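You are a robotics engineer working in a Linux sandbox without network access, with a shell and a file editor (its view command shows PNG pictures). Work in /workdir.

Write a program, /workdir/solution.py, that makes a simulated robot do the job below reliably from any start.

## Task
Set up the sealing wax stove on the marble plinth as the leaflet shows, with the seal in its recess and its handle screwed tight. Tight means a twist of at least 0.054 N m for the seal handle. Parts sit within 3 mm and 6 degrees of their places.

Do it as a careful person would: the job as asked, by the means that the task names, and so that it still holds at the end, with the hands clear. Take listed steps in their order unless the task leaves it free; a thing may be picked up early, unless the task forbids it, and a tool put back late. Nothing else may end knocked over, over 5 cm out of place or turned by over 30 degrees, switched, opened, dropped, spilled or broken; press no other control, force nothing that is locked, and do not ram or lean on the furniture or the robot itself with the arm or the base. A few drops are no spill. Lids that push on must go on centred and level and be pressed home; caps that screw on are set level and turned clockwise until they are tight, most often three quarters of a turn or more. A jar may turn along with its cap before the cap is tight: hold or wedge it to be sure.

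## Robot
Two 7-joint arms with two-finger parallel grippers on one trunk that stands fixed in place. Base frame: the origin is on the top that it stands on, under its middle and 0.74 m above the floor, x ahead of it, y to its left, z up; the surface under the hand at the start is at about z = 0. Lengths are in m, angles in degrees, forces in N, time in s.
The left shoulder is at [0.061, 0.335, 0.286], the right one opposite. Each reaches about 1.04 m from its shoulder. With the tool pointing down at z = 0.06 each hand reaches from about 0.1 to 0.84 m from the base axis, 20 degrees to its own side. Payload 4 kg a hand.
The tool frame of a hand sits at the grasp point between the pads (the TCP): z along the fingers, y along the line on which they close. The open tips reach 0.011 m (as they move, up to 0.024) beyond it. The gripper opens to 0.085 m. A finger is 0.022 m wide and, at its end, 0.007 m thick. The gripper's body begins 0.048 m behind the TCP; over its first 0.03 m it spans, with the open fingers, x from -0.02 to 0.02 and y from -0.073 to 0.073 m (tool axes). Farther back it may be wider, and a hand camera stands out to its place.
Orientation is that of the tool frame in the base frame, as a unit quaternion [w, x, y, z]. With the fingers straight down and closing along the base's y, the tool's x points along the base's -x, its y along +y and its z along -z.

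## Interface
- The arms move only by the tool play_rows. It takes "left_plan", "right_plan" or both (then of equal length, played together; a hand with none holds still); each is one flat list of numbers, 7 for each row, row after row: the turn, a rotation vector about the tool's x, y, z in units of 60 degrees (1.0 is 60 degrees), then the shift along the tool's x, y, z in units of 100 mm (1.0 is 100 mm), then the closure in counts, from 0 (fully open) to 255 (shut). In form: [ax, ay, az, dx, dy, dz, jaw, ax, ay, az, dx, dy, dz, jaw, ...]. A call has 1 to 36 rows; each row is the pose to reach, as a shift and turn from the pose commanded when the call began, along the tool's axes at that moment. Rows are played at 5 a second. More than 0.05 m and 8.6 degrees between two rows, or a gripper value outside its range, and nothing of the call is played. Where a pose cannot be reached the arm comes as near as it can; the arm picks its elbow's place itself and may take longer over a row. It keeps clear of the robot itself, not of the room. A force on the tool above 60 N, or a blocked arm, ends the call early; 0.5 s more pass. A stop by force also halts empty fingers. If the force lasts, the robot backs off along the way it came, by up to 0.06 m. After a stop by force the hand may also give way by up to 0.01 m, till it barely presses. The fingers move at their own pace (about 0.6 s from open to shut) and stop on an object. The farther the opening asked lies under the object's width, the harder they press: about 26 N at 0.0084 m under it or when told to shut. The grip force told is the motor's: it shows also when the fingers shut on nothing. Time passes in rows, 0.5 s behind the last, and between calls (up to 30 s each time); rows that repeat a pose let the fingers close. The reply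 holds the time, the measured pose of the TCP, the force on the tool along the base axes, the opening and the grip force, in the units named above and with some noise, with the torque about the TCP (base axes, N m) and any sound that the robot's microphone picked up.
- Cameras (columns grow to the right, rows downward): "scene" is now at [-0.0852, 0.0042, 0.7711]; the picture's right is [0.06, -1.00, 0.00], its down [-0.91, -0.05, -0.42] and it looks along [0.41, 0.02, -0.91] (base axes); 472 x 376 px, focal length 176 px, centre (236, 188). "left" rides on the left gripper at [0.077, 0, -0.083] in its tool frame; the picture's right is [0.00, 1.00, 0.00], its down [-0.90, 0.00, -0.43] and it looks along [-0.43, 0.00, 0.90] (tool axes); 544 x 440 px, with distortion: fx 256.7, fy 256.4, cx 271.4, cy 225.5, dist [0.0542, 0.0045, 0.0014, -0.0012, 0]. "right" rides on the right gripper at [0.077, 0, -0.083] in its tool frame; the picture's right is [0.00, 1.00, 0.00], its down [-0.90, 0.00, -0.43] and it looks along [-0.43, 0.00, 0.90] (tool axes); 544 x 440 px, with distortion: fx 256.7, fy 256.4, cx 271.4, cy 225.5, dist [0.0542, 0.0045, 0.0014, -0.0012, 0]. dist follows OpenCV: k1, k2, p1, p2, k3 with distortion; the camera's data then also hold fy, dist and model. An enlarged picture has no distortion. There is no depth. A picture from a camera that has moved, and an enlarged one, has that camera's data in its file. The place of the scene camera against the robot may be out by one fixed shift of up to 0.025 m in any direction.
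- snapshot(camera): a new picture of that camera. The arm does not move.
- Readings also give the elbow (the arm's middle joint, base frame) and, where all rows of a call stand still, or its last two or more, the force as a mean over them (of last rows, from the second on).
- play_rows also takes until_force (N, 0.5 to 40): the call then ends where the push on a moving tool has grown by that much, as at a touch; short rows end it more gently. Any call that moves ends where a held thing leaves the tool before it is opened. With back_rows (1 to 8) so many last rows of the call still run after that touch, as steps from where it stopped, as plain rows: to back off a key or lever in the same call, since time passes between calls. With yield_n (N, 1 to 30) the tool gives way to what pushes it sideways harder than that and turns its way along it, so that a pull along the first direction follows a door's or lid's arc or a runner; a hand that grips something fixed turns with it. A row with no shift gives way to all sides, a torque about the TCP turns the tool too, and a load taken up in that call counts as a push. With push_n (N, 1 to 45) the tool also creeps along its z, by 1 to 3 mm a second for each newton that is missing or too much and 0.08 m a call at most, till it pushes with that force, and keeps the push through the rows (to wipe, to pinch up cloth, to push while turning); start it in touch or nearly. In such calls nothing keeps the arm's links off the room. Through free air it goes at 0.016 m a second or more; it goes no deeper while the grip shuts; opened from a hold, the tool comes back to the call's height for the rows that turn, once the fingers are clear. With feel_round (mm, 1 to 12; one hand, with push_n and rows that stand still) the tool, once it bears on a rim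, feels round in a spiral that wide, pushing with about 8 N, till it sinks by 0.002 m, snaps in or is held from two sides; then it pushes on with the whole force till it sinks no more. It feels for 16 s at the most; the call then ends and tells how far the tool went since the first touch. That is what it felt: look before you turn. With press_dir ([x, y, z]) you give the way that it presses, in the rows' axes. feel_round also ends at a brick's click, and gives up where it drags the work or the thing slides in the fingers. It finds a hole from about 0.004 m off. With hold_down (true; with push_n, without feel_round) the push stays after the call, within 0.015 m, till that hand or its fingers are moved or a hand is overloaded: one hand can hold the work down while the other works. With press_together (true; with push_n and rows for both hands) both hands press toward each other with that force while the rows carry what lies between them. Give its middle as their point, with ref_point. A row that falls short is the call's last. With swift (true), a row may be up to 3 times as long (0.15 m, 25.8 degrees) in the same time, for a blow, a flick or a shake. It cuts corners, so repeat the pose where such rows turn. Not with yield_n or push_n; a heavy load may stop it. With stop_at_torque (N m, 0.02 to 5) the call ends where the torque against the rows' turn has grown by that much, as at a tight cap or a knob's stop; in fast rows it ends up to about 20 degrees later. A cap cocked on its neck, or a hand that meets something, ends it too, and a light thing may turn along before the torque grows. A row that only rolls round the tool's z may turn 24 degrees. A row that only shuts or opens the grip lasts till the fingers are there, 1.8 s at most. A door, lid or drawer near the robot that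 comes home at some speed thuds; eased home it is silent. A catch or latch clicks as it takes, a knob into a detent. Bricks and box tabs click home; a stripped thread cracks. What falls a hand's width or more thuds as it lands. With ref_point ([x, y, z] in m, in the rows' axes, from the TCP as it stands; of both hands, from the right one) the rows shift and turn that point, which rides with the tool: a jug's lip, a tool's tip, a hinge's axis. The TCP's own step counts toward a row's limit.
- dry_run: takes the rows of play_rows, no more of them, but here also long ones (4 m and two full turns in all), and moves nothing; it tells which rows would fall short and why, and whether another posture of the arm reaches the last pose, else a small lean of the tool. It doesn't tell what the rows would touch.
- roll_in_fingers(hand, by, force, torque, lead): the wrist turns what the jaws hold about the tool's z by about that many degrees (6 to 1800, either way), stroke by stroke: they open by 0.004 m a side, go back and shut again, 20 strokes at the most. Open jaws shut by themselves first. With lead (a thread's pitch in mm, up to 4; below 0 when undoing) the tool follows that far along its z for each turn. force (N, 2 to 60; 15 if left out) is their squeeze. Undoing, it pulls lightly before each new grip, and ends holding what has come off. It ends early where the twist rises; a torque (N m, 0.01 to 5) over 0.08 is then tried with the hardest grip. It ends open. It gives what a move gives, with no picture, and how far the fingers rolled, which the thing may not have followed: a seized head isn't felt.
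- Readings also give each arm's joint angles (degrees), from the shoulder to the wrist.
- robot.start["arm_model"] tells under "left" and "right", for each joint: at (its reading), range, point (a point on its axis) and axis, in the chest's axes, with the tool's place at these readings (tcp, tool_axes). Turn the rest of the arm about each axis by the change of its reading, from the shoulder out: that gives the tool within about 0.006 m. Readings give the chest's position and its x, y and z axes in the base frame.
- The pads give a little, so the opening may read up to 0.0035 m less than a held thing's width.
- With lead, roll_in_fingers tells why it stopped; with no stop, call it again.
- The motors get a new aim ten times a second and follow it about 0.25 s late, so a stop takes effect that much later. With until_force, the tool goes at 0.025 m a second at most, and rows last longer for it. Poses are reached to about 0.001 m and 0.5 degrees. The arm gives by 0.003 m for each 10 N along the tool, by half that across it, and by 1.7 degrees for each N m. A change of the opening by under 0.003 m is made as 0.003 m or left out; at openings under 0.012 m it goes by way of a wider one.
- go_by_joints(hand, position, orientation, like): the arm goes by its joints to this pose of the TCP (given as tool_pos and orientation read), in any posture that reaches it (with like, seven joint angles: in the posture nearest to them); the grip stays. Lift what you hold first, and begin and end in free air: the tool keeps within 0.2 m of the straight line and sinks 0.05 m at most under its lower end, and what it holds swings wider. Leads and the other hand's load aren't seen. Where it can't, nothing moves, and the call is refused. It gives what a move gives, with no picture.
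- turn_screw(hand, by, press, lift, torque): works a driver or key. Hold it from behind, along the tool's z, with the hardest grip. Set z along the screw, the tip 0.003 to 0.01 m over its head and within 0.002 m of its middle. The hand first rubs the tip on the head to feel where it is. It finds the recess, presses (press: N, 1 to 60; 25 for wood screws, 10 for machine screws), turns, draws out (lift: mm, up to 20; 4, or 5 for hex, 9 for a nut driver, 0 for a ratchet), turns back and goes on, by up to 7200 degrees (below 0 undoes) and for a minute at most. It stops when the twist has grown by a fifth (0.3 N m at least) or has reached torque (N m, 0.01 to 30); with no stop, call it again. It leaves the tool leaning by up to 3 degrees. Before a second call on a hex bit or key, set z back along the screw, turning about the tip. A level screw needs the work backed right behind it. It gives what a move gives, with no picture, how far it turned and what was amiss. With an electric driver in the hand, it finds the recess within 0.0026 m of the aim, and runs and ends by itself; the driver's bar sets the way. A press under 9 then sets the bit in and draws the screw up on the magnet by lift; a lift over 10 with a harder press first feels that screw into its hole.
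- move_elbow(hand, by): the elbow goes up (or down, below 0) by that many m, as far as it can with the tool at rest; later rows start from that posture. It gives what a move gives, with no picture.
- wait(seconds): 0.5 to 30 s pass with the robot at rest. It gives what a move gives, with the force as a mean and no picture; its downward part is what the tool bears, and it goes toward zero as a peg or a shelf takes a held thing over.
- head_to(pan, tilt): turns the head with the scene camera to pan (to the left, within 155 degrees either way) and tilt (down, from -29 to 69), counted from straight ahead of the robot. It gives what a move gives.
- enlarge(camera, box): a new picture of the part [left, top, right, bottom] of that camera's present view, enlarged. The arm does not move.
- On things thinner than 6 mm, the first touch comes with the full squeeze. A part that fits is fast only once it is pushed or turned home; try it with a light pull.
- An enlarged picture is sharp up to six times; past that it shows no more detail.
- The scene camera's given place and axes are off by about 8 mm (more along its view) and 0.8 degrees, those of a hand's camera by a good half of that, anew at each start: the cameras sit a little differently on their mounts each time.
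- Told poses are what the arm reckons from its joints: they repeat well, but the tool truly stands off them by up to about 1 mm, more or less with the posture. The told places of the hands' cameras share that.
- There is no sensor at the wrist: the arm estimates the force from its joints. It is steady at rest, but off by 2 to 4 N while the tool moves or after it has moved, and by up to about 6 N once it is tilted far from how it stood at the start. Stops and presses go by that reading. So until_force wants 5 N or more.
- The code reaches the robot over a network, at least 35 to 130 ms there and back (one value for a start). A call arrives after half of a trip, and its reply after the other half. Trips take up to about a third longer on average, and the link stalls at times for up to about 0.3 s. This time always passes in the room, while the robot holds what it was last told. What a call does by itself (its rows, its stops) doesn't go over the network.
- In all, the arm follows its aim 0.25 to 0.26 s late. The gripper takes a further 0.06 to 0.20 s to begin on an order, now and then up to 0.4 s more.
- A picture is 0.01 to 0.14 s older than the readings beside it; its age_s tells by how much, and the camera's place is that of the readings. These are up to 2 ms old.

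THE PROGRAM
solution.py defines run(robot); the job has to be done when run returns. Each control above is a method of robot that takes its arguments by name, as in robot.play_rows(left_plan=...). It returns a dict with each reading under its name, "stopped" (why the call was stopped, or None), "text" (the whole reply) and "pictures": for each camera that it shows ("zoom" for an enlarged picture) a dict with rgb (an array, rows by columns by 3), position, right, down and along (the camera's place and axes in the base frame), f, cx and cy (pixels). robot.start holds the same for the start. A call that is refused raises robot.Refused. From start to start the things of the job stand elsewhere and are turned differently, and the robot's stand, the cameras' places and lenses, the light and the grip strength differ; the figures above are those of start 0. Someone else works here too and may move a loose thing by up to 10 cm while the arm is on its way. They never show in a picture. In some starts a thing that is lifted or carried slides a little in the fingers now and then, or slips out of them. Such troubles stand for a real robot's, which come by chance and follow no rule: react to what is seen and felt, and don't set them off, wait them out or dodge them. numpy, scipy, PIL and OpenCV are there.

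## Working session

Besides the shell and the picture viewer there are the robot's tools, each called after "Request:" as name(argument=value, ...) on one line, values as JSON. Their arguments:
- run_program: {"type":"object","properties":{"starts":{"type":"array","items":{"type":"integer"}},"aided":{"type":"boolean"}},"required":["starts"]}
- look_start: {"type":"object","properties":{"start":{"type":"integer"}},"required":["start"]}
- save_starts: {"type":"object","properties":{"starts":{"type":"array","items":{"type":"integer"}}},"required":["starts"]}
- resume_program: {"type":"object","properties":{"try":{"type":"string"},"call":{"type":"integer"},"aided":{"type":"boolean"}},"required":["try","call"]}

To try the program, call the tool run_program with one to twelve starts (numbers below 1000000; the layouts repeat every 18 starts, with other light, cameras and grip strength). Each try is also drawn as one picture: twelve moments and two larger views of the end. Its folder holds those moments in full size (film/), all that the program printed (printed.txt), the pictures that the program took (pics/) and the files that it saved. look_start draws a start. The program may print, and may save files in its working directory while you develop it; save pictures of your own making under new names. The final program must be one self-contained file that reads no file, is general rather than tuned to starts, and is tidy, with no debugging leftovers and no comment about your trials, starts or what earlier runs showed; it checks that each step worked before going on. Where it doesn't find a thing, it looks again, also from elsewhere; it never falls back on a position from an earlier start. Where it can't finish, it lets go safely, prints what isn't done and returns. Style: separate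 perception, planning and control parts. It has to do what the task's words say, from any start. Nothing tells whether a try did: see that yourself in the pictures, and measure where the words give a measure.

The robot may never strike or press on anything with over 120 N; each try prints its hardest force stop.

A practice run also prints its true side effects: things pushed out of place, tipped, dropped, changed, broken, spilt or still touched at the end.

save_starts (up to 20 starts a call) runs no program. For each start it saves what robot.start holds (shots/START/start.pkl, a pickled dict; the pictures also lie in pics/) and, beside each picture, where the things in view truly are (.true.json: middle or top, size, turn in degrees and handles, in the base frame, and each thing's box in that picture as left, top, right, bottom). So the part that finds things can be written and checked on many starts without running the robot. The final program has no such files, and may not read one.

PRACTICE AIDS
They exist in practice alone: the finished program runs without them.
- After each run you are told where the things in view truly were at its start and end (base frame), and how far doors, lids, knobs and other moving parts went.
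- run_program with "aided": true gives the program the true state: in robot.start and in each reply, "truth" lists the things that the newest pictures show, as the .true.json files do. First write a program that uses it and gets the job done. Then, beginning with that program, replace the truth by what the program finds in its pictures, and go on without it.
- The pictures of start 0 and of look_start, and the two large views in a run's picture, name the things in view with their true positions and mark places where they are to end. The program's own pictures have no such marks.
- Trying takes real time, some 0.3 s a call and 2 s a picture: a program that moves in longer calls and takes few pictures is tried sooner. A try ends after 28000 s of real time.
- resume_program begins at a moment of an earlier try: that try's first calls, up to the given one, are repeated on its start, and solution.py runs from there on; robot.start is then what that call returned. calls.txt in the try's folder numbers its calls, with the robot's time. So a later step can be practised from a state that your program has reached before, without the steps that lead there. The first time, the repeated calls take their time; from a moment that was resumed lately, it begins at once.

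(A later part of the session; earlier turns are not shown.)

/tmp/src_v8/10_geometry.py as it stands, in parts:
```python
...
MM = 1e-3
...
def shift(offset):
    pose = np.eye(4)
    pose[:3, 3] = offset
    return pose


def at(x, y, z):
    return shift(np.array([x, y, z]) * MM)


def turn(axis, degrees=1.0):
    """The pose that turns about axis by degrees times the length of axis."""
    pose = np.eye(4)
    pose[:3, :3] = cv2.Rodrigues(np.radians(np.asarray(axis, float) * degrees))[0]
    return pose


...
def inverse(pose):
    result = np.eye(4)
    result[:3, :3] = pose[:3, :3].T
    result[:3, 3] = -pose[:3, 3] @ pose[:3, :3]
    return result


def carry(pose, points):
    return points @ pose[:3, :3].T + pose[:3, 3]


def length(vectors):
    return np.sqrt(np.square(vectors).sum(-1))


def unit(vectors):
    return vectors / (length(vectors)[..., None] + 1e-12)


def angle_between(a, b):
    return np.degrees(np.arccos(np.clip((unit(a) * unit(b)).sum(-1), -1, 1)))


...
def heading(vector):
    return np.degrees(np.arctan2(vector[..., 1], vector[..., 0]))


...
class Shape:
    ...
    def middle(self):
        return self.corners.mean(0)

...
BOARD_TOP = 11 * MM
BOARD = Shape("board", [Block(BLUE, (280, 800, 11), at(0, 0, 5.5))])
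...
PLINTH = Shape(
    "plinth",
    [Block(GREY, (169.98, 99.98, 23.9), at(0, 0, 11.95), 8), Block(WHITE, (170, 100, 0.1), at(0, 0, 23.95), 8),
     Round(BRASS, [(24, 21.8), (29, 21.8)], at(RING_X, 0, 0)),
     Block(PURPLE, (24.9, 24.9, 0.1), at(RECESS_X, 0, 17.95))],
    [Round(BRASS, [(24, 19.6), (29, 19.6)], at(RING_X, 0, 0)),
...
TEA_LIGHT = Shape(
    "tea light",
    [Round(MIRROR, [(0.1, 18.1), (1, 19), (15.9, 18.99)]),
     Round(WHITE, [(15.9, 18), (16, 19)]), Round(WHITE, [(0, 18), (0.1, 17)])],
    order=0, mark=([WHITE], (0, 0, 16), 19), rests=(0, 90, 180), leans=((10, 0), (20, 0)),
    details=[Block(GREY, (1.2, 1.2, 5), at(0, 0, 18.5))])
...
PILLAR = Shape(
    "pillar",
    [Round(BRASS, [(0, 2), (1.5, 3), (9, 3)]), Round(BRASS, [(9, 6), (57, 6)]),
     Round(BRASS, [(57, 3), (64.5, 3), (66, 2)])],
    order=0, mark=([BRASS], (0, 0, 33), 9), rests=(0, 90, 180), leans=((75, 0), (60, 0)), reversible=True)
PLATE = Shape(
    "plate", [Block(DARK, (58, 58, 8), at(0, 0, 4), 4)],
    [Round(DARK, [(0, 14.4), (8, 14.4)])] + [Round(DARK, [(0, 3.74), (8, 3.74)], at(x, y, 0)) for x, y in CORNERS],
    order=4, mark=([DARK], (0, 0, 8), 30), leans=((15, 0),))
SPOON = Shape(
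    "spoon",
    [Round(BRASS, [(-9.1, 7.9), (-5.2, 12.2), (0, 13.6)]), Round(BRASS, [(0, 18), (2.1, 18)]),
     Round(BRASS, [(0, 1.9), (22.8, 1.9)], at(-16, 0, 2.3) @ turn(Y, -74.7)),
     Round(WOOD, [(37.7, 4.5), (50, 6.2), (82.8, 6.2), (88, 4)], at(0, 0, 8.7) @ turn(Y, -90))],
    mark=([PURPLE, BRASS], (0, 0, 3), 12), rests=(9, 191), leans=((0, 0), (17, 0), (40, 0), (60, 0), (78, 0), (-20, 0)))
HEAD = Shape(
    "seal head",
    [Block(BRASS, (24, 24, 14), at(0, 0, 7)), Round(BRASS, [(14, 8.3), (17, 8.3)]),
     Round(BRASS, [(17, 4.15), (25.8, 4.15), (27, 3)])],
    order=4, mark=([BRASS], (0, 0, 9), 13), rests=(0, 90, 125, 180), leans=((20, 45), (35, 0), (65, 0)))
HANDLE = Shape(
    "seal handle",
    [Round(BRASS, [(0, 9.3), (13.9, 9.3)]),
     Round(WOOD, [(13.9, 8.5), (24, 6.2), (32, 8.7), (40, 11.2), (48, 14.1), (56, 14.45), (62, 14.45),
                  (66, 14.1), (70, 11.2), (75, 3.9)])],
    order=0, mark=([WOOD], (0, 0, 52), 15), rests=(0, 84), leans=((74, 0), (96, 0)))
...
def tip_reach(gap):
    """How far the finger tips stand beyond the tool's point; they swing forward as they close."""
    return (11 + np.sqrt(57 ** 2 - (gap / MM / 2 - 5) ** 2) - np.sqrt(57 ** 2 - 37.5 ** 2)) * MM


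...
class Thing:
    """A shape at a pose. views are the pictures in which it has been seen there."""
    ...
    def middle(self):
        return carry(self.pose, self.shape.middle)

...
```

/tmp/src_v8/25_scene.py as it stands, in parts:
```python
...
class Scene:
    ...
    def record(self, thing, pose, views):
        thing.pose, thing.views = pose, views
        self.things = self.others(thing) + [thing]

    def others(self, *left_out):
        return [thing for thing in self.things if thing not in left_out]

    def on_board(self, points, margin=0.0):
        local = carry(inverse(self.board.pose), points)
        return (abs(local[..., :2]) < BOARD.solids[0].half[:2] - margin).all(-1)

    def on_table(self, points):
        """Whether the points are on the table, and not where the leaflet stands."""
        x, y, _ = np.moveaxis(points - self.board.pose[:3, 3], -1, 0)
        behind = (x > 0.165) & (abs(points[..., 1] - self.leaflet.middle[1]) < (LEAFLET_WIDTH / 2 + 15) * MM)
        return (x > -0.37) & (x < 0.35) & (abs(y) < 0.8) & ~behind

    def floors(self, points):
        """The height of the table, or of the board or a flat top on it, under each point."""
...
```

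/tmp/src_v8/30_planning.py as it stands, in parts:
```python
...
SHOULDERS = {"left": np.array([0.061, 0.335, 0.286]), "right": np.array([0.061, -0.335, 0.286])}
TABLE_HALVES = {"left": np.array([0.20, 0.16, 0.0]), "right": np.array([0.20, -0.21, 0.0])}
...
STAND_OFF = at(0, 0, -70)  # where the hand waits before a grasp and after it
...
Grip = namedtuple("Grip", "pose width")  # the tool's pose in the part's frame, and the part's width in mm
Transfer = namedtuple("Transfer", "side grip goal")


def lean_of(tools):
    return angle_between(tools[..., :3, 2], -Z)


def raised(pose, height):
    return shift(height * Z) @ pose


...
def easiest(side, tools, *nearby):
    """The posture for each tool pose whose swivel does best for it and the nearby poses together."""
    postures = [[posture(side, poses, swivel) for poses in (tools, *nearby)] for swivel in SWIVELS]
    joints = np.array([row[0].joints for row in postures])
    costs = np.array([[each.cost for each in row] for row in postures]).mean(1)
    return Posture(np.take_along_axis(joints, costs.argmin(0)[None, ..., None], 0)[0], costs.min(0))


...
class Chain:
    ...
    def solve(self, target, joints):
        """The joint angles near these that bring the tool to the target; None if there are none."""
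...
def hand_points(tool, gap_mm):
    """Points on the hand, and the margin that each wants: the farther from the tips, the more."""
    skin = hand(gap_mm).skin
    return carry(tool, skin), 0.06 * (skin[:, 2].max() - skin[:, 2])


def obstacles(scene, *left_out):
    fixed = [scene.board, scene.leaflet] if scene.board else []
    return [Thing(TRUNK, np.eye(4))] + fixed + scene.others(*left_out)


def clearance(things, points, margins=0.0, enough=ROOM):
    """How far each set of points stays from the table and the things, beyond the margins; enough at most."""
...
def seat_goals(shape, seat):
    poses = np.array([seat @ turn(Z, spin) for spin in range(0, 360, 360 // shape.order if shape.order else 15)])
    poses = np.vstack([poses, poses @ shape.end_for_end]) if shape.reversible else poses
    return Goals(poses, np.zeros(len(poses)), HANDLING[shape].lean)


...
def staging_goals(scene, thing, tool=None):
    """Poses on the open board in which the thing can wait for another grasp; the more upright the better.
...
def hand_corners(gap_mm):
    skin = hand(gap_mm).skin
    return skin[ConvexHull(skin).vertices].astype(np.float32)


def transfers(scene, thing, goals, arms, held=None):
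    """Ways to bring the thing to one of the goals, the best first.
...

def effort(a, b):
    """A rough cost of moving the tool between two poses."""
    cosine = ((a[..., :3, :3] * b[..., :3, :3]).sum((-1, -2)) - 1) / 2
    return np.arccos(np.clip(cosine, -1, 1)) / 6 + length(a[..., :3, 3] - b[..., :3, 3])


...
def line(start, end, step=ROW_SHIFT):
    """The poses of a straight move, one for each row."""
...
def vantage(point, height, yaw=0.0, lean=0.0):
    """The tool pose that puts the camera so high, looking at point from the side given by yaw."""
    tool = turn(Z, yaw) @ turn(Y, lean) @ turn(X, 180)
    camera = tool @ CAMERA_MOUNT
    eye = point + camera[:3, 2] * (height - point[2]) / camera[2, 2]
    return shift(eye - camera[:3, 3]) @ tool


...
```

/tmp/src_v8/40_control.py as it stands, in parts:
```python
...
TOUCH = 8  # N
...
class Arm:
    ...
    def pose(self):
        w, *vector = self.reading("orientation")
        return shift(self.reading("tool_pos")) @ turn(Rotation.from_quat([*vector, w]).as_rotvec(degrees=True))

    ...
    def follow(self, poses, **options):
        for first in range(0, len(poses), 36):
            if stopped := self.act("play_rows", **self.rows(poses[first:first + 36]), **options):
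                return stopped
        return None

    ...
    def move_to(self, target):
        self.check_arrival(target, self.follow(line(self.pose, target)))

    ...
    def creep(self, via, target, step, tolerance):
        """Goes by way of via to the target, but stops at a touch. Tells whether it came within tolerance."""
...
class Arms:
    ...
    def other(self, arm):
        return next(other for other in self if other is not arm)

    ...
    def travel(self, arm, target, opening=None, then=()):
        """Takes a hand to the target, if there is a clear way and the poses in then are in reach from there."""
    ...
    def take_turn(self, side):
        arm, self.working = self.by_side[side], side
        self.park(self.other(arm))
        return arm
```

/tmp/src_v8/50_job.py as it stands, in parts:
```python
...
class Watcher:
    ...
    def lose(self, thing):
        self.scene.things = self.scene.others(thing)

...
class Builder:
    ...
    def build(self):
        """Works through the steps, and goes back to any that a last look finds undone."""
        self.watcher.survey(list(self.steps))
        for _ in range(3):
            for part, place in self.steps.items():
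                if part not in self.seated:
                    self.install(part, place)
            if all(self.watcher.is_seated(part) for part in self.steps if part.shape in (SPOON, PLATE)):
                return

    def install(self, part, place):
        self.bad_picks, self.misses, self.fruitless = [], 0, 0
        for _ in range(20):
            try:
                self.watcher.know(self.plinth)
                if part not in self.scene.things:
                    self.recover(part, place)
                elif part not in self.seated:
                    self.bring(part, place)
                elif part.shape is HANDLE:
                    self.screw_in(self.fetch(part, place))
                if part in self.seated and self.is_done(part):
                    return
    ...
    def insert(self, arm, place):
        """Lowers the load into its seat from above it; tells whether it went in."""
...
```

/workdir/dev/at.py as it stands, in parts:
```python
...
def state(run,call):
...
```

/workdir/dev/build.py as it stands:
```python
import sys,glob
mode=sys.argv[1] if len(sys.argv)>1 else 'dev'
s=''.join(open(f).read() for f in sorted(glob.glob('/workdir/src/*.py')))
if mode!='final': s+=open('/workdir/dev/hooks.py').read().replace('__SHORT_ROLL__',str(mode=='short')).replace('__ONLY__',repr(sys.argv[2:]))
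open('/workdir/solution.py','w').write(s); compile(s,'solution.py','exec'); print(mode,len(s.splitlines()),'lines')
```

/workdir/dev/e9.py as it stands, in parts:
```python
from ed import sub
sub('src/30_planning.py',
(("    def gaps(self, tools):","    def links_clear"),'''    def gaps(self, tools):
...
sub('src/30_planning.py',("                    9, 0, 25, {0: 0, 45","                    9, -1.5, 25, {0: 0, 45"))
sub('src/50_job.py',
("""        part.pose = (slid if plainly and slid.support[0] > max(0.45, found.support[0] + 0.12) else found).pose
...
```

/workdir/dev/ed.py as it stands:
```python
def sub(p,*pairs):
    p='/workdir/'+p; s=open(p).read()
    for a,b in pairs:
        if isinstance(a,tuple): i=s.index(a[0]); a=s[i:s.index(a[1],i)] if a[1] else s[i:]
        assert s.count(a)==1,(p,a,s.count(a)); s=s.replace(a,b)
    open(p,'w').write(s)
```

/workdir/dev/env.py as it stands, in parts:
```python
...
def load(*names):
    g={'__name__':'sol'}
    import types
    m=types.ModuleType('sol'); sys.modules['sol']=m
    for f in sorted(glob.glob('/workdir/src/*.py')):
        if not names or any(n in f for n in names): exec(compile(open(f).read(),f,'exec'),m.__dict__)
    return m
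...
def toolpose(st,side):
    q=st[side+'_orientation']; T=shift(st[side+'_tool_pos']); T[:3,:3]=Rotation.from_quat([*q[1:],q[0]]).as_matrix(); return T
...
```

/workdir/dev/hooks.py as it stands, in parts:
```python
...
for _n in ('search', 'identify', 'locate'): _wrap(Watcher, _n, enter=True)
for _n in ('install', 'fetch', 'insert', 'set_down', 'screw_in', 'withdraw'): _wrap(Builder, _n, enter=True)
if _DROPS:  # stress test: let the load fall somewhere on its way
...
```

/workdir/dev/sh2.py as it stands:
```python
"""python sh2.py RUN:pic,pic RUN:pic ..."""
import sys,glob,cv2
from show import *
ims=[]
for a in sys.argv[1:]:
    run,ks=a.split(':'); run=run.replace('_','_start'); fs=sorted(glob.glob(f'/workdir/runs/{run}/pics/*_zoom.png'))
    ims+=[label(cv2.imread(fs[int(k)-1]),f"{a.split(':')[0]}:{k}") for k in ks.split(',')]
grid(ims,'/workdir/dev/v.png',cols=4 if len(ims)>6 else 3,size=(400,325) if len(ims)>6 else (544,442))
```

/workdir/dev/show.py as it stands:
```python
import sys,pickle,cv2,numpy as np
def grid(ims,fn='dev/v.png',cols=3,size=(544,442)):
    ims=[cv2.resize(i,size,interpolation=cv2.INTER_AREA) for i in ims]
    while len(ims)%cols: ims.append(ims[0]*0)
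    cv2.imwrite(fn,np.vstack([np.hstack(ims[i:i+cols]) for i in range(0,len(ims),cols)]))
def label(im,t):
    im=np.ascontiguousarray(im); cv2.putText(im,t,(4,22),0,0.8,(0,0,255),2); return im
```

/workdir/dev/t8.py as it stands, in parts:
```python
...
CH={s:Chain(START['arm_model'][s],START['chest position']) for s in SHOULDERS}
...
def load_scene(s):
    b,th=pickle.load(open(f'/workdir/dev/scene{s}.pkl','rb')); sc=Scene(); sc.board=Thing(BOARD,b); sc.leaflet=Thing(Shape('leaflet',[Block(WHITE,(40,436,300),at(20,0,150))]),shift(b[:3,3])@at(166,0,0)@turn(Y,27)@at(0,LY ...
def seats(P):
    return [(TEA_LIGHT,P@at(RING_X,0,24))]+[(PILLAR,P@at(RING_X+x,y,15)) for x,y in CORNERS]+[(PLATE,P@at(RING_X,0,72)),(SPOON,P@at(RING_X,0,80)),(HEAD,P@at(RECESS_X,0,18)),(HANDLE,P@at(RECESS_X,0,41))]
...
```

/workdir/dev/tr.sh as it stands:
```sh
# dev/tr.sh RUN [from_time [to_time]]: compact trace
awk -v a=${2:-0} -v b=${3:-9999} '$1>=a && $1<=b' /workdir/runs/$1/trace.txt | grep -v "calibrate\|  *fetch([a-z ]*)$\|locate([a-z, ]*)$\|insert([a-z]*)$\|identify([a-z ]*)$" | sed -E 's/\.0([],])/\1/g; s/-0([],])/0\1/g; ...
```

```bash
cd /workdir; python dev/sh2.py 029_151:64,65 2>&1 | tail -2; ls runs/029_start151/film | tail -4
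```

```text
08_311s.png
09_394s.png
10_468s.png
11_550s.png
```

View /workdir/dev/v.png

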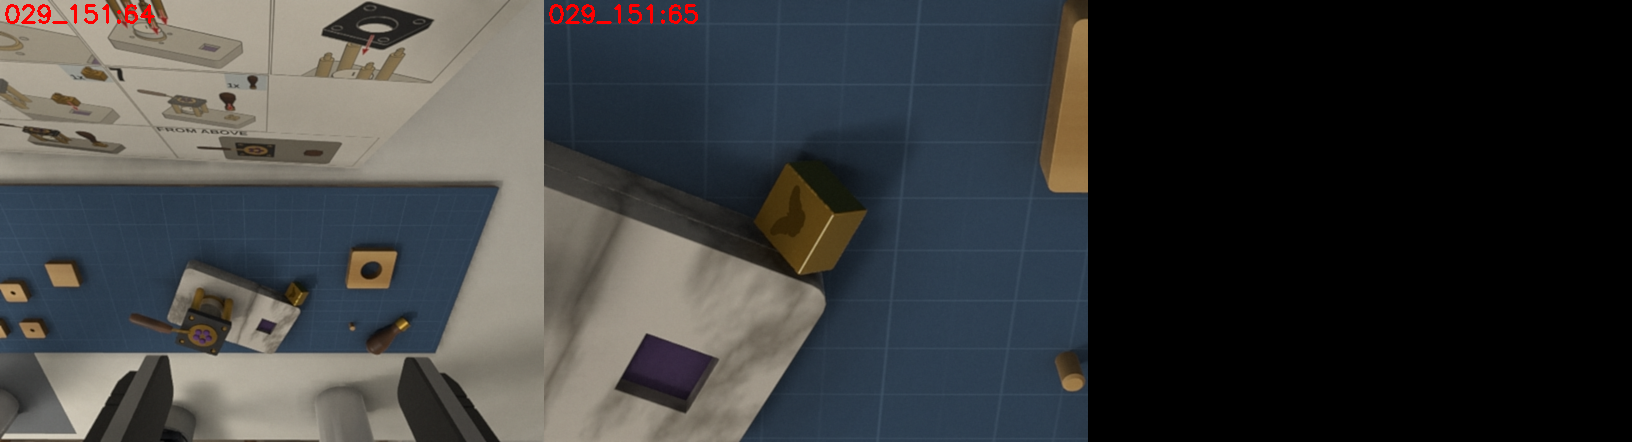

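```bash
cd /workdir && python - <<'E'
import sys; sys.path.insert(0,'dev')
from ed import sub
sub('src/30_planning.py',
('''Transfer = namedtuple("Transfer", "side grip goal")
''','''Transfer = namedtuple("Transfer", "side grip goal")
Nudge = namedtuple("Nudge", "side start end")  # two poses of the tool
'''),
('''def effort(a, b):
''','''def slideways(scene, thing):
    """The headings and distances by which the thing can be slid along its floor, each with the cost of where it ends."""
    things, skin = obstacles(scene, thing), carry(raised(thing.pose, 2 * MM), thing.shape.skin)
    least = min(0, clearance(things, skin)) - MM
    for yaw, distance in product(range(0, 360, 15), (0.02, 0.04, 0.07)):
        track = skin + np.linspace(0, distance, 8)[:, None, None] * carry(turn(Z, yaw), X)
        if clearance(things, track).min() > least and scene.on_table(track[-1]).all():
            room = min(other.distance(track[-1]).min() for other in things if other is not scene.board)
            fall = scene.floors(thing.middle) - scene.floors(track[-1].mean(0))
            yield yaw, distance, 12 * np.exp(-room / 0.015) + 20 * distance + 150 * max(0, fall)


def nudges(scene, thing):
    """Ways to push the thing out of a tight place with the shut fingers, the best first."""
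    things, options = obstacles(scene, thing), []
    tips = np.array([turn(Z, spin) @ turn(X, 180) @ turn(Y, lean) @ shift(-tip_reach(0) * Z)
                     for spin, lean in product(range(0, 360, 90), (0, -25, 25, -45, 45))])
    tips[:, 2, 3] -= [carry(tip, hand_corners(0))[:, 2].min() for tip in tips]
    for yaw, distance, cost in slideways(scene, thing):
        lane = shift([*thing.middle[:2], thing.bottom]) @ turn(Z, yaw)
        x, y, z = carry(inverse(lane) @ thing.pose, thing.shape.skin).T / MM
        for aside, height in product((0, -7, 7), (3, 12)):
            if (met := (abs(y - aside) < 8) & (z > height + 2)).any():
                starts = lane @ at(x[met].min() - 18, aside, height) @ tips
                ends = shift((distance + 8 * MM) * lane[:3, 0]) @ starts
                for side in SHOULDERS:
                    costs = easiest(side, starts, ends, starts @ STAND_OFF).cost + cost + 0.1 * (abs(aside) + height)
                    options += [(costs[k], Nudge(side, starts[k], ends[k])) for k in np.nonzero(costs < np.inf)[0]]
    for _, nudge in sorted(options, key=lambda option: option[0]):
        poses = [nudge.start, nudge.start @ STAND_OFF, *line(nudge.start, nudge.end, 15 * MM)]
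        if (all(clearance(things, *hand_points(pose, 0)) > MM for pose in poses)
                and thing.distance(hand_points(nudge.start, 0)[0]).min() > 3 * MM):
            yield nudge


def effort(a, b):
'''))
sub('src/50_job.py',
('''        if part not in self.seated:
            self.watcher.lose(part)
        self.bad_picks, self.fruitless = [], self.fruitless + 1
        raise (Trouble if self.fruitless < 3 else Hopeless)(f"no hand can get at the {part.shape.name}")
''','''        if part not in self.seated:
            self.nudge(part)
            self.watcher.lose(part)
        self.bad_picks, self.fruitless = [], self.fruitless + 1
        raise (Trouble if self.fruitless < 5 else Hopeless)(f"no hand can get at the {part.shape.name}")

    def nudge(self, part):
        """Pushes a part away from what hems it in, if there is a way to."""
        for side, start, end in islice(nudges(self.scene, part), 8):
            arm = self.arms.take_turn(side)
            if self.arms.travel(arm, start @ STAND_OFF, 0, then=[start, end]):
                if arm.creep(start @ at(0, 0, -55), start, 10 * MM, 2 * MM):
                    arm.follow(line(start, end, 4 * MM), until_force=TOUCH)
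                    arm.move_to(start)
                arm.move_to(start @ STAND_OFF)
                return
'''))
E
cat dev/a3.py; cat dev/env.py
```

```text
"""parts that rolled up against something: can a hand get them?"""
from t8 import *
def lying(sc,shape,rng,near):
    tilt={PILLAR:90,HANDLE:84,TEA_LIGHT:90}[shape]
    def place(p,yaw):
        th=Thing(shape,turn(Z,yaw)@turn(Y,-tilt)); th.pose=shift(p-th.middle*[1,1,0])@th.pose
        return Thing(shape,raised(th.pose,BOARD_TOP*sc.on_board(p)-th.bottom))
    def free(th):
        sk=carry(th.pose,shape.skin); O=[o for o in obstacles(sc) if length(o.middle-th.middle)<o.shape.radius+0.05]
        return min([o.distance(sk).min() for o in O if o.shape is not BOARD or th.bottom<5*MM]+[1])>0.2*MM and sk[:,0].min()>-0.02
    for _ in range(1000):
        p=np.array([*(near[:2]+rng.normal(0,0.05,2)),0]); yaw=rng.uniform(0,360); th=place(p,yaw)
        if not free(th): continue
        sg=rng.choice([-1,1]); touched=False
        for k in range(int(rng.uniform(0,100))):
            d=carry(turn(Z,yaw+90),X)*sg*2*MM
            for q,y in [(p+d,yaw),(p+d*.5,yaw+3),(p+d*.5,yaw-3)]:
                n=place(q,y)
                if free(n) and n.bottom<th.bottom+MM: p,yaw,th=q,y,n; break
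                if sc.on_board(p) and not sc.on_board(q) and free(n:=place(q+8*d,y)): p,yaw,th=q+8*d,y,n; break
                touched=True
            else: return th,True
        return th,touched
if __name__=='__main__':
 for s in map(int,sys.argv[1:]):
    sc=load_scene(s); rng=np.random.default_rng(s); P=[t for t in sc.things if t.shape is PLINTH][0]
    Q={side:CH[side].solve(T:=vantage(TABLE_HALVES[side],0.43,lean=7),easiest(side,T).joints) for side in SHOULDERS}
    done=[]; out=[]
    for shape,seat in seats(P.pose):
        src=[t for t in sc.things if t.shape is shape and t not in done][0]; done.append(src)
        for k in range({PILLAR:6,HANDLE:14,TEA_LIGHT:4}.get(shape,0)):
            base=sc.things; sc.things=sc.others(src)
            u=rng.uniform(); th,touch=lying(sc,shape,rng,src.middle*u+seat[:3,3]*(1-u)); sc.record(th,th.pose,[])
            tr=next(transfers(sc,th,staging_goals(sc,th),Q),None)
            sk=carry(th.pose,shape.skin); near=sorted(obstacles(sc,th),key=lambda o:o.distance(sk).min()+(o.shape is BOARD and th.bottom>5*MM))[:2]
            if tr is None: print(s,shape.name,'NONE',(th.middle/MM).round(),round(heading(th.pose[:3,2])),[(o.shape.name,round(o.distance(sk).min()/MM)) for o in near]); out.append([(t.shape.name,t.pose) for t in sc.things])
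            else: print(s,shape.name,'ok',touch,tr.grip.width)
            sc.things=base
        src.pose=seat
    pickle.dump(out,open(f'/tmp/stuck{s}.pkl','wb'))
import sys,pickle,cv2,numpy as np,glob,time
sys.path.insert(0,'/workdir/dev')
from show import *
def load(*names):
    g={'__name__':'sol'}
    import types
    m=types.ModuleType('sol'); sys.modules['sol']=m
    for f in sorted(glob.glob('/workdir/src/*.py')):
        if not names or any(n in f for n in names): exec(compile(open(f).read(),f,'exec'),m.__dict__)
    return m
S=load()
globals().update({k:v for k,v in S.__dict__.items() if not k.startswith('__')})
def toolpose(st,side):
    q=st[side+'_orientation']; T=shift(st[side+'_tool_pos']); T[:3,:3]=Rotation.from_quat([*q[1:],q[0]]).as_matrix(); return T
def toldcam(p):
    T=shift(p['position']); T[:3,:3]=np.array([p['right'],p['down'],p['along']]).T; return T
def draw(view,items,zoom=1,others=()):
    im=np.clip(view.rgb[...,::-1],0,255).astype(np.uint8); im=cv2.resize(im,None,fx=zoom,fy=zoom,interpolation=cv2.INTER_CUBIC)
    for shape,pose in items:
        e=view.edges(shape,pose,others)
        for u,o in zip(e.pixels,e.outline): cv2.circle(im,tuple(np.round(((u+0.5)*zoom-0.5)*16).astype(int).tolist()),18,(0,255,0) if o else (0,0,255),-1,cv2.LINE_AA,4)
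    return im
np.set_printoptions(precision=2,suppress=True,linewidth=200)
STARTS=[0,1,2,3,5,6,7,10,11,12,13,14]
def data(s): return pickle.load(open(f'/workdir/runs/012_start{s}/log.pkl','rb'))

def setup(s):
    d=data(s); V={}
    for side in ('left','right'):
        E=[e for e in d['log'] if e['side']==side]
        cam=calibrate([E[1]['pic']],board_blue(E[0]['pic']['rgb']),E[1]['st'][side+'_finger_gap'])
        for e in E: V.setdefault(e['name'],[]).append(View(e['pic'],cam,toolpose(e['st'],side),e['st'][side+'_finger_gap']))
    return d,V
```

```bash
cd /workdir && grep -n "nudge\|slideways" src/*.py && awk 'length>120{print FILENAME": "FNR}' src/*.py; sed -n 1,40p dev/t8.py
```

```text
src/30_planning.py:334:def slideways(scene, thing):
src/30_planning.py:346:def nudges(scene, thing):
src/30_planning.py:352:    for yaw, distance, cost in slideways(scene, thing):
src/30_planning.py:362:    for _, nudge in sorted(options, key=lambda option: option[0]):
src/30_planning.py:363:        poses = [nudge.start, nudge.start @ STAND_OFF, *line(nudge.start, nudge.end, 15 * MM)]
src/30_planning.py:365:                and thing.distance(hand_points(nudge.start, 0)[0]).min() > 3 * MM):
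src/30_planning.py:366:            yield nudge
src/50_job.py:272:            self.nudge(part)
src/50_job.py:277:    def nudge(self, part):
src/50_job.py:279:        for side, start, end in islice(nudges(self.scene, part), 8):
src/30_planning.py: 335
from env import *
SH={v.name:v for v in vars(S).values() if isinstance(v,Shape)}
START,_=pickle.load(open('/workdir/runs/015_start31/log.pkl','rb'))
CH={s:Chain(START['arm_model'][s],START['chest position']) for s in SHOULDERS}
LY={int(r.split('start')[1]):pickle.load(open(r+'/log.pkl','rb'))['truth']['wax stove leaflet']['centre'][1]/MM for r in glob.glob('/workdir/runs/012_start*')}
def load_scene(s):
    b,th=pickle.load(open(f'/workdir/dev/scene{s}.pkl','rb')); sc=Scene(); sc.board=Thing(BOARD,b); sc.leaflet=Thing(Shape('leaflet',[Block(WHITE,(40,436,300),at(20,0,150))]),shift(b[:3,3])@at(166,0,0)@turn(Y,27)@at(0,LY[s]-b[1,3]/MM,0)); [sc.record(Thing(SH[n],p),p,[]) for n,p in th]; return sc
def seats(P):
    return [(TEA_LIGHT,P@at(RING_X,0,24))]+[(PILLAR,P@at(RING_X+x,y,15)) for x,y in CORNERS]+[(PLATE,P@at(RING_X,0,72)),(SPOON,P@at(RING_X,0,80)),(HEAD,P@at(RECESS_X,0,18)),(HANDLE,P@at(RECESS_X,0,41))]
HOPS=[]
def iq(q): return None if q is None else str(np.round(q).astype(int).tolist()).replace(' ','')
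def go(sc,Q,side,T,gap,th=None,grip=None,then=()):
    o='left' if side=='right' else 'right'; ch=CH[side]
    things=obstacles(sc,th)+[Thing(hand(40),CH[o].stance(Q[o]).tool)]+list(CH[o].links(Q[o]))
    load=carry(inverse(grip.pose),th.shape.skin[::3]) if th else None
    t0=time.time(); R=Router(ch,things,gap,load); way=next(filter(None,(R.route(Q[side],e,0) for e in end_postures(ch,side,Q[side],T,then))),None); cpu=time.time()-t0
    if way is None: return 'NOWAY',0
    HOPS.append((len(way),th is not None,cpu)); t=sum(0.7+abs(b-a).max()/19.5 for a,b in zip([Q[side]]+way,way))
    TT=R.tools(np.vstack([np.linspace(a,b,2+int(abs(b-a).max()/2)) for a,b in zip([Q[side]]+way,way)])); Q[side]=way[-1]
    b=np.array([carry(t,load)[:,2].min() for t in TT])/MM if th else None
    return f"{len(way)}h{t:.0f}s g{R.gaps(TT).min()/MM:.0f}"+(f" b{b.mean():.0f}/{b.max():.0f}" if th else '')+(f' cpu{cpu:.1f}' if cpu>1 else ''),t
if __name__=='__main__':
  for s in [int(a) for a in sys.argv[1:]]:
    sc=load_scene(s); P=[t for t in sc.things if t.shape is PLINTH][0].pose; done=[]; total=0; sides=''
    Q={side:CH[side].solve(T:=vantage(TABLE_HALVES[side],0.43,lean=7),easiest(side,T).joints) for side in SHOULDERS}
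    print(s)
    for shape,seat in seats(P):
        th=[t for t in sc.things if t.shape is shape and t not in done][0]; done.append(th)
        for k in range(4):
            t0=time.time(); tr=next(transfers(sc,th,seat_goals(shape,seat),Q),None); kind='seat'
            if tr is None: tr=next(transfers(sc,th,staging_goals(sc,th),Q),None); kind='stage'
            if tr is None: print('   ',shape.name,'NO PLAN',time.time()-t0); break
            pick,put=th.pose@tr.grip.pose,tr.goal@tr.grip.pose; t1=time.time(); side=tr.side; o='left' if side=='right' else 'right'; sides+=side[0]
            O=obstacles(sc,th); c=[crowding(O,T,tr.grip.width) for T in (pick,put)]; R=[]
            pk=parking(o,Q[o])
            if apart(CH[o].stance(Q[o]).tool,pk)[0]>0.03: R.append(go(sc,Q,o,pk,40))
            R.append(go(sc,Q,side,pick@STAND_OFF,tr.grip.width+9,then=[pick]))
            q1=CH[side].solve(pick,Q[side]); Q[side]=CH[side].solve(raised(pick,HANDLING[shape].depth*MM+HOVER),Q[side])
            R.append(go(sc,Q,side,raised(put,HOVER+HANDLING[shape].depth*MM*(kind=='seat')),tr.grip.width,th,tr.grip,then=[put]))
            q2=CH[side].solve(put,Q[side]); Q[side]=CH[side].solve(put@STAND_OFF,Q[side]); total+=sum(r[1] for r in R)
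```

```bash
cd /workdir && python - <<'E'
import sys; sys.path.insert(0,'dev')
from ed import sub
sub('src/30_planning.py',('"""The headings and distances by which the thing can be slid along its floor, each with the cost of where it ends."""','"""The headings and distances by which the thing can be slid, each with the cost of where it ends."""'))
E
cat > dev/a7.py <<'E'
"""parts lying hard by the plinth or a fitting: can a hand get them, at once or after nudges?"""
from t8 import *
def hemmed(sc,shape,rng):
    P=[t for t in sc.things if t.shape is PLINTH][0]
    for _ in range(500):
        tilt=rng.choice([t for t in shape.rests if not (shape in (PILLAR,HANDLE) and t%180==0)])
        anchor=P if rng.uniform()<0.75 else sc.things[rng.integers(len(sc.things))]
        th=Thing(shape,turn(Z,rng.uniform(0,360))@turn(Y,-tilt)); d=carry(turn(Z,rng.uniform(0,360)),X); gap=rng.uniform(0.3,8)*MM
        th.pose=shift((anchor.middle+d*0.17-th.middle)*[1,1,0]+(BOARD_TOP-th.bottom)*Z)@th.pose
        O=[o for o in obstacles(sc) if o.shape is not BOARD]
        room=lambda:min(o.distance(carry(th.pose,shape.skin)).min() for o in O)
        if room()<gap: continue
        for k in range(60):
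            r=room()
            if r<gap+0.3*MM: break
            th.pose=shift(-d*(r-gap))@th.pose
        if r<gap+0.3*MM and sc.on_board(th.middle,12*MM): return th
def plan(sc,th,seat,Q):
    return next(transfers(sc,th,staging_goals(sc,th),Q),None) or next(transfers(sc,th,seat_goals(th.shape,seat),Q),None)
for s in map(int,sys.argv[1:]):
    sc=load_scene(s); rng=np.random.default_rng(s); P=[t for t in sc.things if t.shape is PLINTH][0]
    Q={side:CH[side].solve(T:=vantage(TABLE_HALVES[side],0.43,lean=7),easiest(side,T).joints) for side in SHOULDERS}
    done=[]
    for shape,seat in seats(P.pose):
        src=[t for t in sc.things if t.shape is shape and t not in done][0]; done.append(src); line_=''
        for k in range({PILLAR:1,HANDLE:3,TEA_LIGHT:2,HEAD:6,PLATE:3,SPOON:4}[shape]):
            base=sc.things; sc.things=sc.others(src); th=hemmed(sc,shape,rng); sc.record(th,th.pose,[]); tag=''
            for n in range(4):
                if plan(sc,th,seat,Q): tag+='ok'; break
                t0=time.time(); nu=next(nudges(sc,th),None); cpu=time.time()-t0
                if nu is None: tag+=f'NONUDGE(t{angle_between(th.pose[:3,2],Z):.0f},{cpu:.0f}s)'; break
                way=(nu.end-nu.start)[:3,3]; D=length(way)-8*MM; tag+=f'n{D/MM:.0f}l{lean_of(nu.start):.0f}/{cpu:.0f}s>'
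                th.pose=shift(unit(way)*D)@th.pose; th.pose=raised(th.pose,sc.floors(th.middle)-th.bottom)
            else: tag+='STUCK'
            line_+=' '+tag; sc.things=base
        print(s,shape.name,line_,flush=True)
        src.pose=seat
E
cd dev; ls scene*.pkl | tr '\n' ' '; (timeout 560 python a7.py 0 1 2 3 > /tmp/a7a.txt 2>&1 & timeout 560 python a7.py 5 6 7 10 > /tmp/a7b.txt 2>&1; wait); cat /tmp/a7a.txt /tmp/a7b.txt | grep -v "pillar  ok$"
```

```text
scene0.pkl scene1.pkl scene10.pkl scene11.pkl scene12.pkl scene13.pkl scene14.pkl scene2.pkl scene3.pkl scene5.pkl scene6.pkl scene7.pkl 0 tea light  ok ok
0 plate  ok ok ok
0 spoon  ok ok ok n70l0/4s>ok
0 seal head  ok ok ok ok ok n20l45/26s>n40l25/14s>ok
0 seal handle  ok ok ok
1 tea light  ok ok
1 plate  ok ok ok
1 spoon  ok ok ok ok
1 seal head  ok ok ok ok ok ok
1 seal handle  ok ok ok
2 tea light  ok ok
2 plate  ok ok ok
2 spoon  n70l0/17s>n70l0/5s>ok ok ok ok
2 seal head  ok ok ok ok ok ok
2 seal handle  ok ok ok
3 tea light  ok ok
3 plate  ok ok ok
3 spoon  ok ok ok ok
3 seal head  ok n70l25/8s>ok ok ok ok n70l0/5s>ok
3 seal handle  ok ok ok
5 tea light  ok ok
5 plate  ok ok ok
5 spoon  ok n70l25/6s>ok ok n70l25/11s>ok
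5 seal head  ok ok ok ok n40l25/13s>ok n70l0/13s>ok
5 seal handle  ok ok ok
6 tea light  ok ok
6 plate  ok ok ok
6 spoon  ok ok ok ok
6 seal head  ok ok ok n70l25/15s>ok n20l25/28s>n20l45/26s>n70l25/12s>ok n40l25/8s>ok
6 seal handle  ok ok ok
7 tea light  ok ok
7 plate  ok ok ok
7 spoon  ok ok ok n40l0/3s>ok
7 seal head  ok ok ok ok ok ok
7 seal handle  ok ok ok
10 tea light  ok ok
10 plate  ok ok ok
10 spoon  ok ok ok ok
10 seal head  n70l25/10s>ok n70l0/11s>ok n70l25/5s>ok ok n70l25/12s>n40l0/5s>ok n70l25/6s>ok
10 seal handle  ok ok ok
```

```bash
cd /workdir && sed -i "s/for _n in ('install', 'fetch', 'insert', 'set_down', 'screw_in', 'withdraw')/for _n in ('install', 'fetch', 'nudge', 'insert', 'set_down', 'screw_in', 'withdraw')/" dev/hooks.py && cd dev && python resume.py 029_start151 259 dev 2>&1 | tail -3
```

```text
seal head: it has slipped out of the fingers
seal head: no hand can get at the seal head
replay ended: end
```

Request:
resume_program(try="029_start151", call=259)

```text
start 151: the program ran to its end; ended at 649 s after 51 calls; force stops 0; side effects: none; picture: runs/030_start151/film.png
truly, at the start (base frame, m): marble plinth middle [0.3, -0.143, 0.026], turned -114.0 degrees; tea light middle [0.215, 0.086, 0.019], turned -174.0 degrees; brass pillar middle [0.257, 0.227, 0.046], turned -90.0 degrees; brass pillar middle [0.257, 0.167, 0.046], turned -90.0 degrees; brass pillar middle [0.327, 0.228, 0.046], turned -90.0 degrees; brass pillar middle [0.327, 0.168, 0.046], turned -90.0 degrees; stove plate middle [0.358, 0.088, 0.027], turned -90.0 degrees; melting spoon middle [0.399, -0.342, 0.027], turned -93.0 degrees; square seal head middle [0.189, -0.29, 0.02], turned 124.0 degrees; seal handle middle [0.252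, -0.377, 0.024], turned 33.0 degrees; wax stove leaflet middle [0.604, -0.092, 0.133], turned -92.0 degrees; blue project board middle [0.339, -0.072, 0.012], turned -90.0 degrees
truly, at the end (base frame, m): marble plinth middle [0.31, -0.139, 0.026], turned -108.0 degrees; tea light middle [0.321, -0.105, 0.043], turned 141.0 degrees; brass pillar middle [0.347, -0.092, 0.059], turned -63.0 degrees; brass pillar middle [0.307, -0.08, 0.059], turned -7.0 degrees; brass pillar middle [0.294, -0.119, 0.059], turned -167.0 degrees; brass pillar middle [0.334, -0.132, 0.059], turned -168.0 degrees; stove plate middle [0.32, -0.105, 0.087], turned 162.0 degrees; melting spoon middle [0.332, -0.072, 0.094], turned -108.0 degrees; square seal head middle [0.346, -0.229, 0.023], turned 162.0 degrees; seal handle middle [0.252, -0.377, 0.024], turned 33.0 degrees; towel middle [0.315, 0.558, 0.008], its own corners [[0.434, 0.708, 0.003], [0.252, 0.722, 0.001], [0.238, 0.407, 0.001], [0.367, 0.402, 0.001]], 44% lying open
seal head: no hand can get at the seal head
seal head: no hand can get at the seal head
seal head: no hand can get at the seal head
seal head: no hand can get at the seal head
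Stopped: no hand can get at the seal head
Not done: seating the seal head; seating the seal handle; tightening the seal handle.
```

```bash
cd /workdir; W=170 bash dev/tr.sh 030_start151 | sed -n 1,70p; cat runs/030_start151/calls.txt | cut -c1-160 | sed -n '258,275p'
```

```text
 0.0 c0 p0 install(head)
 0.0 c0 p0 search(head)
 523.2 c1 p0 travel(right) ok [497,-236,327] lean7 j[11,24,0,73,-2,90,-11]
 524.1 c4 p2 accept(head) ok s[0.77] [330.1,-235.9,21.3]
 524.1 c4 p2 nudge(head)
 538.0 c6 p2 travel(right) ok [314,-289,103] lean25 j[-16,24,1,132,-33,43,-30]
 541.5 c7 p2 creep() ok left[-0.6,0.2,-0.6]
 544.2 c10 p2 fetch(head) TROUBLE no hand can get at the head
 544.2 c10 p2 search(head)
 547.8 c11 p2 travel(right) ok [497,-236,327] lean7 j[10,24,-1,72,-1,90,-11]
 549.3 c14 p4 accept(head) ok s[0.76] [330.1,-235.8,21.3]
 549.3 c14 p4 nudge(head)
 563.2 c16 p4 travel(right) ok [315,-289,103] lean25 j[-15,24,2,132,-33,43,-29]
 566.7 c17 p4 creep() ok left[-0.6,-0.4,-0.3]
 569.8 c20 p4 fetch(head) TROUBLE no hand can get at the head
 569.8 c20 p4 search(head)
 573.3 c21 p4 travel(right) ok [497,-236,327] lean7 j[11,24,0,72,-2,90,-11]
 574.9 c24 p6 accept(head) ok s[0.75] [331.9,-236,21.3]
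 574.9 c24 p6 nudge(head)
 588.8 c26 p6 travel(right) ok [316,-289,103] lean25 j[-15,24,2,132,-33,43,-30]
 592.3 c27 p6 creep() ok left[-0.5,-0.1,0.6]
 595.3 c30 p6 fetch(head) TROUBLE no hand can get at the head
 595.3 c30 p6 search(head)
 598.9 c31 p6 travel(right) ok [499,-236,327] lean7 j[10,24,-2,72,-1,91,-11]
 600.6 c34 p8 accept(head) ok s[0.73] [335.4,-235.4,21.3]
 600.6 c34 p8 nudge(head)
 614.7 c36 p8 travel(right) ok [328,-286,103] lean25 j[-11,27,1,125,-25,48,-28]
 618.2 c37 p8 creep() ok left[-0.2,0.5,0]
 621.4 c40 p8 fetch(head) TROUBLE no hand can get at the head
 621.4 c40 p8 search(head)
 624.7 c41 p8 travel(right) ok [503,-235,327] lean7 j[10,25,-1,71,-1,91,-11]
 626.4 c44 p10 accept(head) ok s[0.7] [340.3,-232.6,22.2]
 626.4 c44 p10 nudge(head)
 640.1 c46 p10 travel(right) ok [334,-282,103] lean25 j[-10,27,2,124,-26,49,-28]
 643.7 c47 p10 creep() ok left[0.6,0.4,0.2]
 646.7 c50 p10 fetch(head) TROUBLE no hand can get at the head
 646.7 c50 p10 withdraw()
 649.1 c51 p10 travel(right) ok [300,-580,220] lean0 j[-45,11,2,112,0,57,-43]
 649.1 c51 p10 END cpu 46
258 521.8 s enlarge
259 522.1 s enlarge
260 523.2 s go_by_joints
261 524.1 s play_rows
262 524.1 s enlarge
263 524.5 s enlarge
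264 534.6 s play_rows
265 538.0 s go_by_joints
266 541.5 s play_rows
267 542.5 s play_rows
268 543.3 s play_rows
269 544.2 s play_rows
270 547.8 s go_by_joints
271 549.3 s play_rows
272 549.3 s enlarge
273 549.7 s enlarge
274 559.8 s play_rows
275 563.2 s go_by_joints
```

View /workdir/runs/030_start151/film.png

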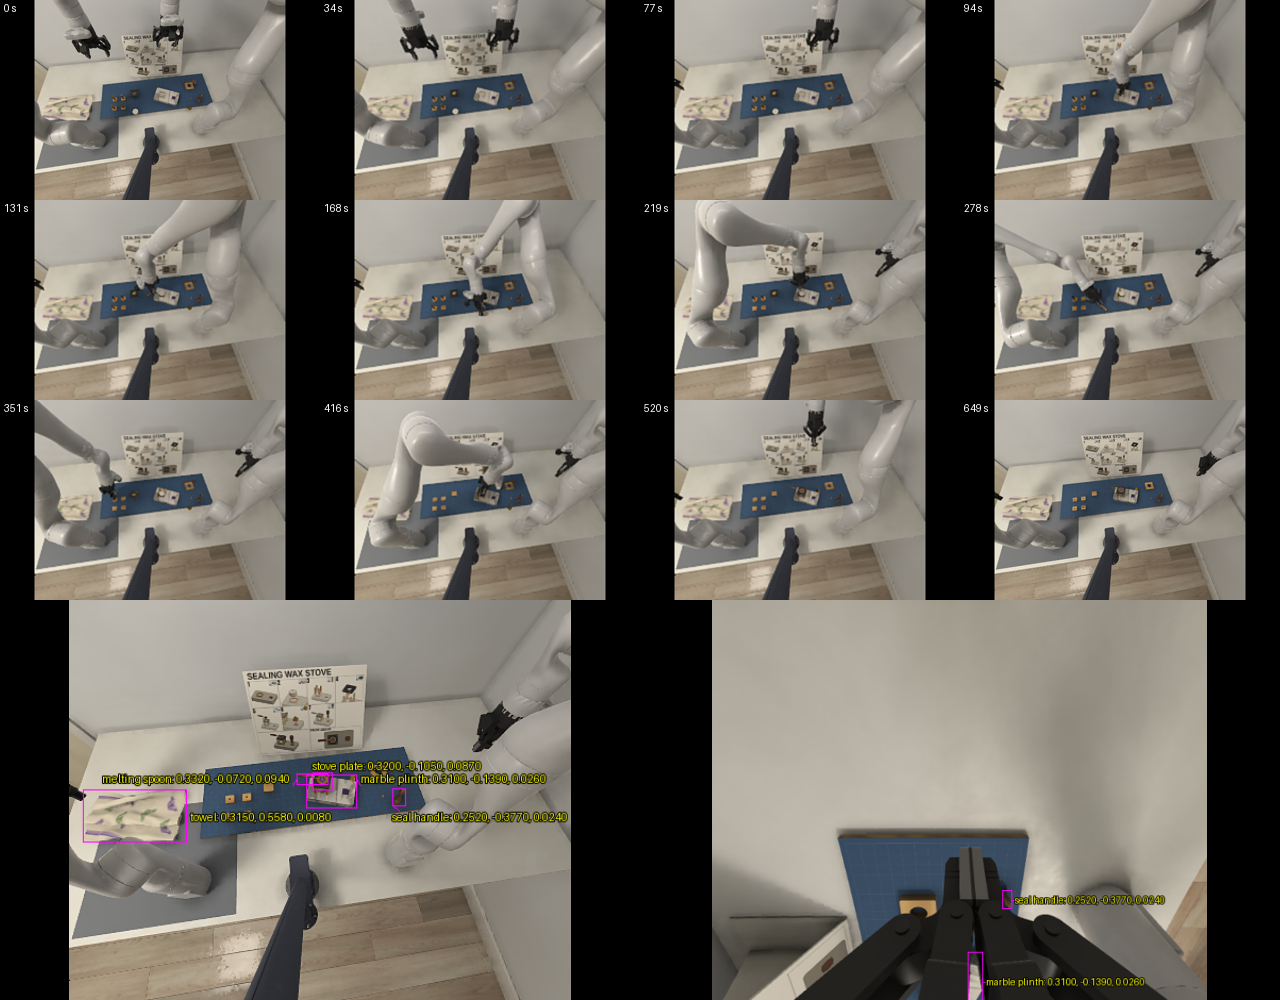

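```bash
cd /workdir/dev && cat > a8.py <<'E'
from at import *
_,L=pickle.load(open('/workdir/runs/030_start151/log.pkl','rb'))
sc,T,arms,V,P=state('029_start151',259)
pl=[t for t in T if t.shape is PLINTH][0]; th=[t for t in T if t.shape is HEAD][0]; sc.record(th,th.pose,[])
print('plinth',pl.middle/MM,heading(pl.pose[:3,0]),'head local',carry(inverse(pl.pose),th.middle)/MM)
for k in list(range(5,10))+list(range(16,20))+list(range(26,30)):
    n,kw,r=L[k]; tool=toolpose(r,'right'); tip=carry(tool,tip_reach(0)*Z); pts,m=hand_points(tool,0)
    print(k,n,len(kw.get('right_plan',[]))//7,'tip local',carry(inverse(pl.pose),tip)/MM,'gap plinth',round(pl.distance(pts).min()/MM,1),'head',round(th.distance(pts).min()/MM,1),'F',r['right_ft_force'],'gap',r['right_finger_gap'],str(r['stopped'])[:60])
nu=next(nudges(sc,th)); 
for p in (nu.start,nu.end): print(carry(inverse(pl.pose)@p,tip_reach(0)*Z)/MM,(inverse(pl.pose)@p)[:3,:3].T.ravel())
print([round(pl.distance(hand_points(p,0)[0]).min()/MM,1) for p in line(nu.start,nu.end,3*MM)])
print([round(clearance(obstacles(sc,th),*hand_points(p,0))/MM,1) for p in line(nu.start,nu.end,3*MM)])
E
python a8.py
```

```text
plinth [ 300.34 -143.23   25.37] -113.89464290598202 head local [72.74 64.55 10.34]
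5 go_by_joints 0 tip local [119.69  65.35  70.  ] gap plinth 59.3 head 60.7 F [0.7, 0.0, 0.4] gap 0.0 None
6 play_rows 8 tip local [96.31 45.99  5.63] gap plinth 1.3 head 4.2 F [1.7, -1.4, 2.6] gap 0.0 None
7 play_rows 20 tip local [96.22 46.93  6.23] gap plinth 1.7 head 4.0 F [2.7, -0.2, 2.8] gap 0.0 stopped in row 2 (right hand): the force on the tool changed
8 play_rows 1 tip local [96.25 46.16  6.01] gap plinth 1.2 head 4.0 F [3.4, 0.0, 2.2] gap 0.0 None
9 play_rows 2 tip local [119.71  65.94  69.77] gap plinth 59.4 head 60.5 F [2.8, 0.6, -0.8] gap 0.0 None
16 play_rows 8 tip local [96.76 46.33  5.85] gap plinth 1.8 head 4.6 F [0.8, -1.1, 0.5] gap 0.0 None
17 play_rows 20 tip local [92.31 52.02  6.03] gap plinth 2.0 head 0.3 F [2.2, -0.8, -0.2] gap 0.0 stopped in row 4 (right hand): the force on the tool changed
18 play_rows 1 tip local [95.85 46.72  5.87] gap plinth 1.3 head 3.7 F [2.1, -1.8, -0.5] gap 0.0 None
19 play_rows 2 tip local [118.87  65.4   69.93] gap plinth 59.0 head 60.3 F [1.5, -0.4, -0.8] gap 0.0 None
26 play_rows 8 tip local [95.93 47.99  6.79] gap plinth 2.1 head 3.8 F [1.1, -1.7, 0.8] gap 0.0 None
27 play_rows 20 tip local [91.32 52.83  5.99] gap plinth 1.6 head -0.5 F [1.0, -0.2, 2.4] gap 0.0 stopped in row 4 (right hand): the force on the tool changed
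28 play_rows 1 tip local [96.16 48.85  6.05] gap plinth 2.9 head 4.1 F [2.2, 0.2, 1.9] gap 0.0 None
29 play_rows 2 tip local [118.51  67.11  69.73] gap plinth 59.3 head 59.8 F [0.7, 1.4, -0.3] gap 0.0 None
[96.27 46.52  6.17] [ 0.71  0.57 -0.42  0.63 -0.78 -0.   -0.33 -0.27 -0.91]
[ 47.3  107.23   6.17] [ 0.71  0.57 -0.42  0.63 -0.78 -0.   -0.33 -0.27 -0.91]
[np.float64(1.6), np.float64(1.5), np.float64(1.4), np.float64(1.5), np.float64(1.6), np.float64(1.5), np.float64(2.3), np.float64(3.8), np.float64(5.0), np.float64(5.9), np.float64(7.4), np.float64(9.2), np.float64(11.2), np.float64(13.5), np.float64(15.7), np.float64(18.0), np.float64(20.2), np.float64(22.5), np.float64(24.7), np.float64(26.9), np.float64(29.2), np.float64(31.4), np.float64(33.7), np.float64(35.9), np.float64(38.2), np.float64(40.3), np.float64(42.0)]
[np.float64(1.5), np.float64(1.3), np.float64(1.3), np.float64(1.3), np.float64(1.4), np.float64(1.4), np.float64(2.2), np.float64(3.3), np.float64(3.3), np.float64(3.3), np.float64(3.3), np.float64(3.3), np.float64(3.3), np.float64(3.3), np.float64(3.3), np.float64(3.3), np.float64(3.3), np.float64(3.3), np.float64(3.3), np.float64(3.3), np.float64(3.2), np.float64(3.2), np.float64(3.2), np.float64(3.2), np.float64(3.2), np.float64(3.2), np.float64(3.2)]
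```

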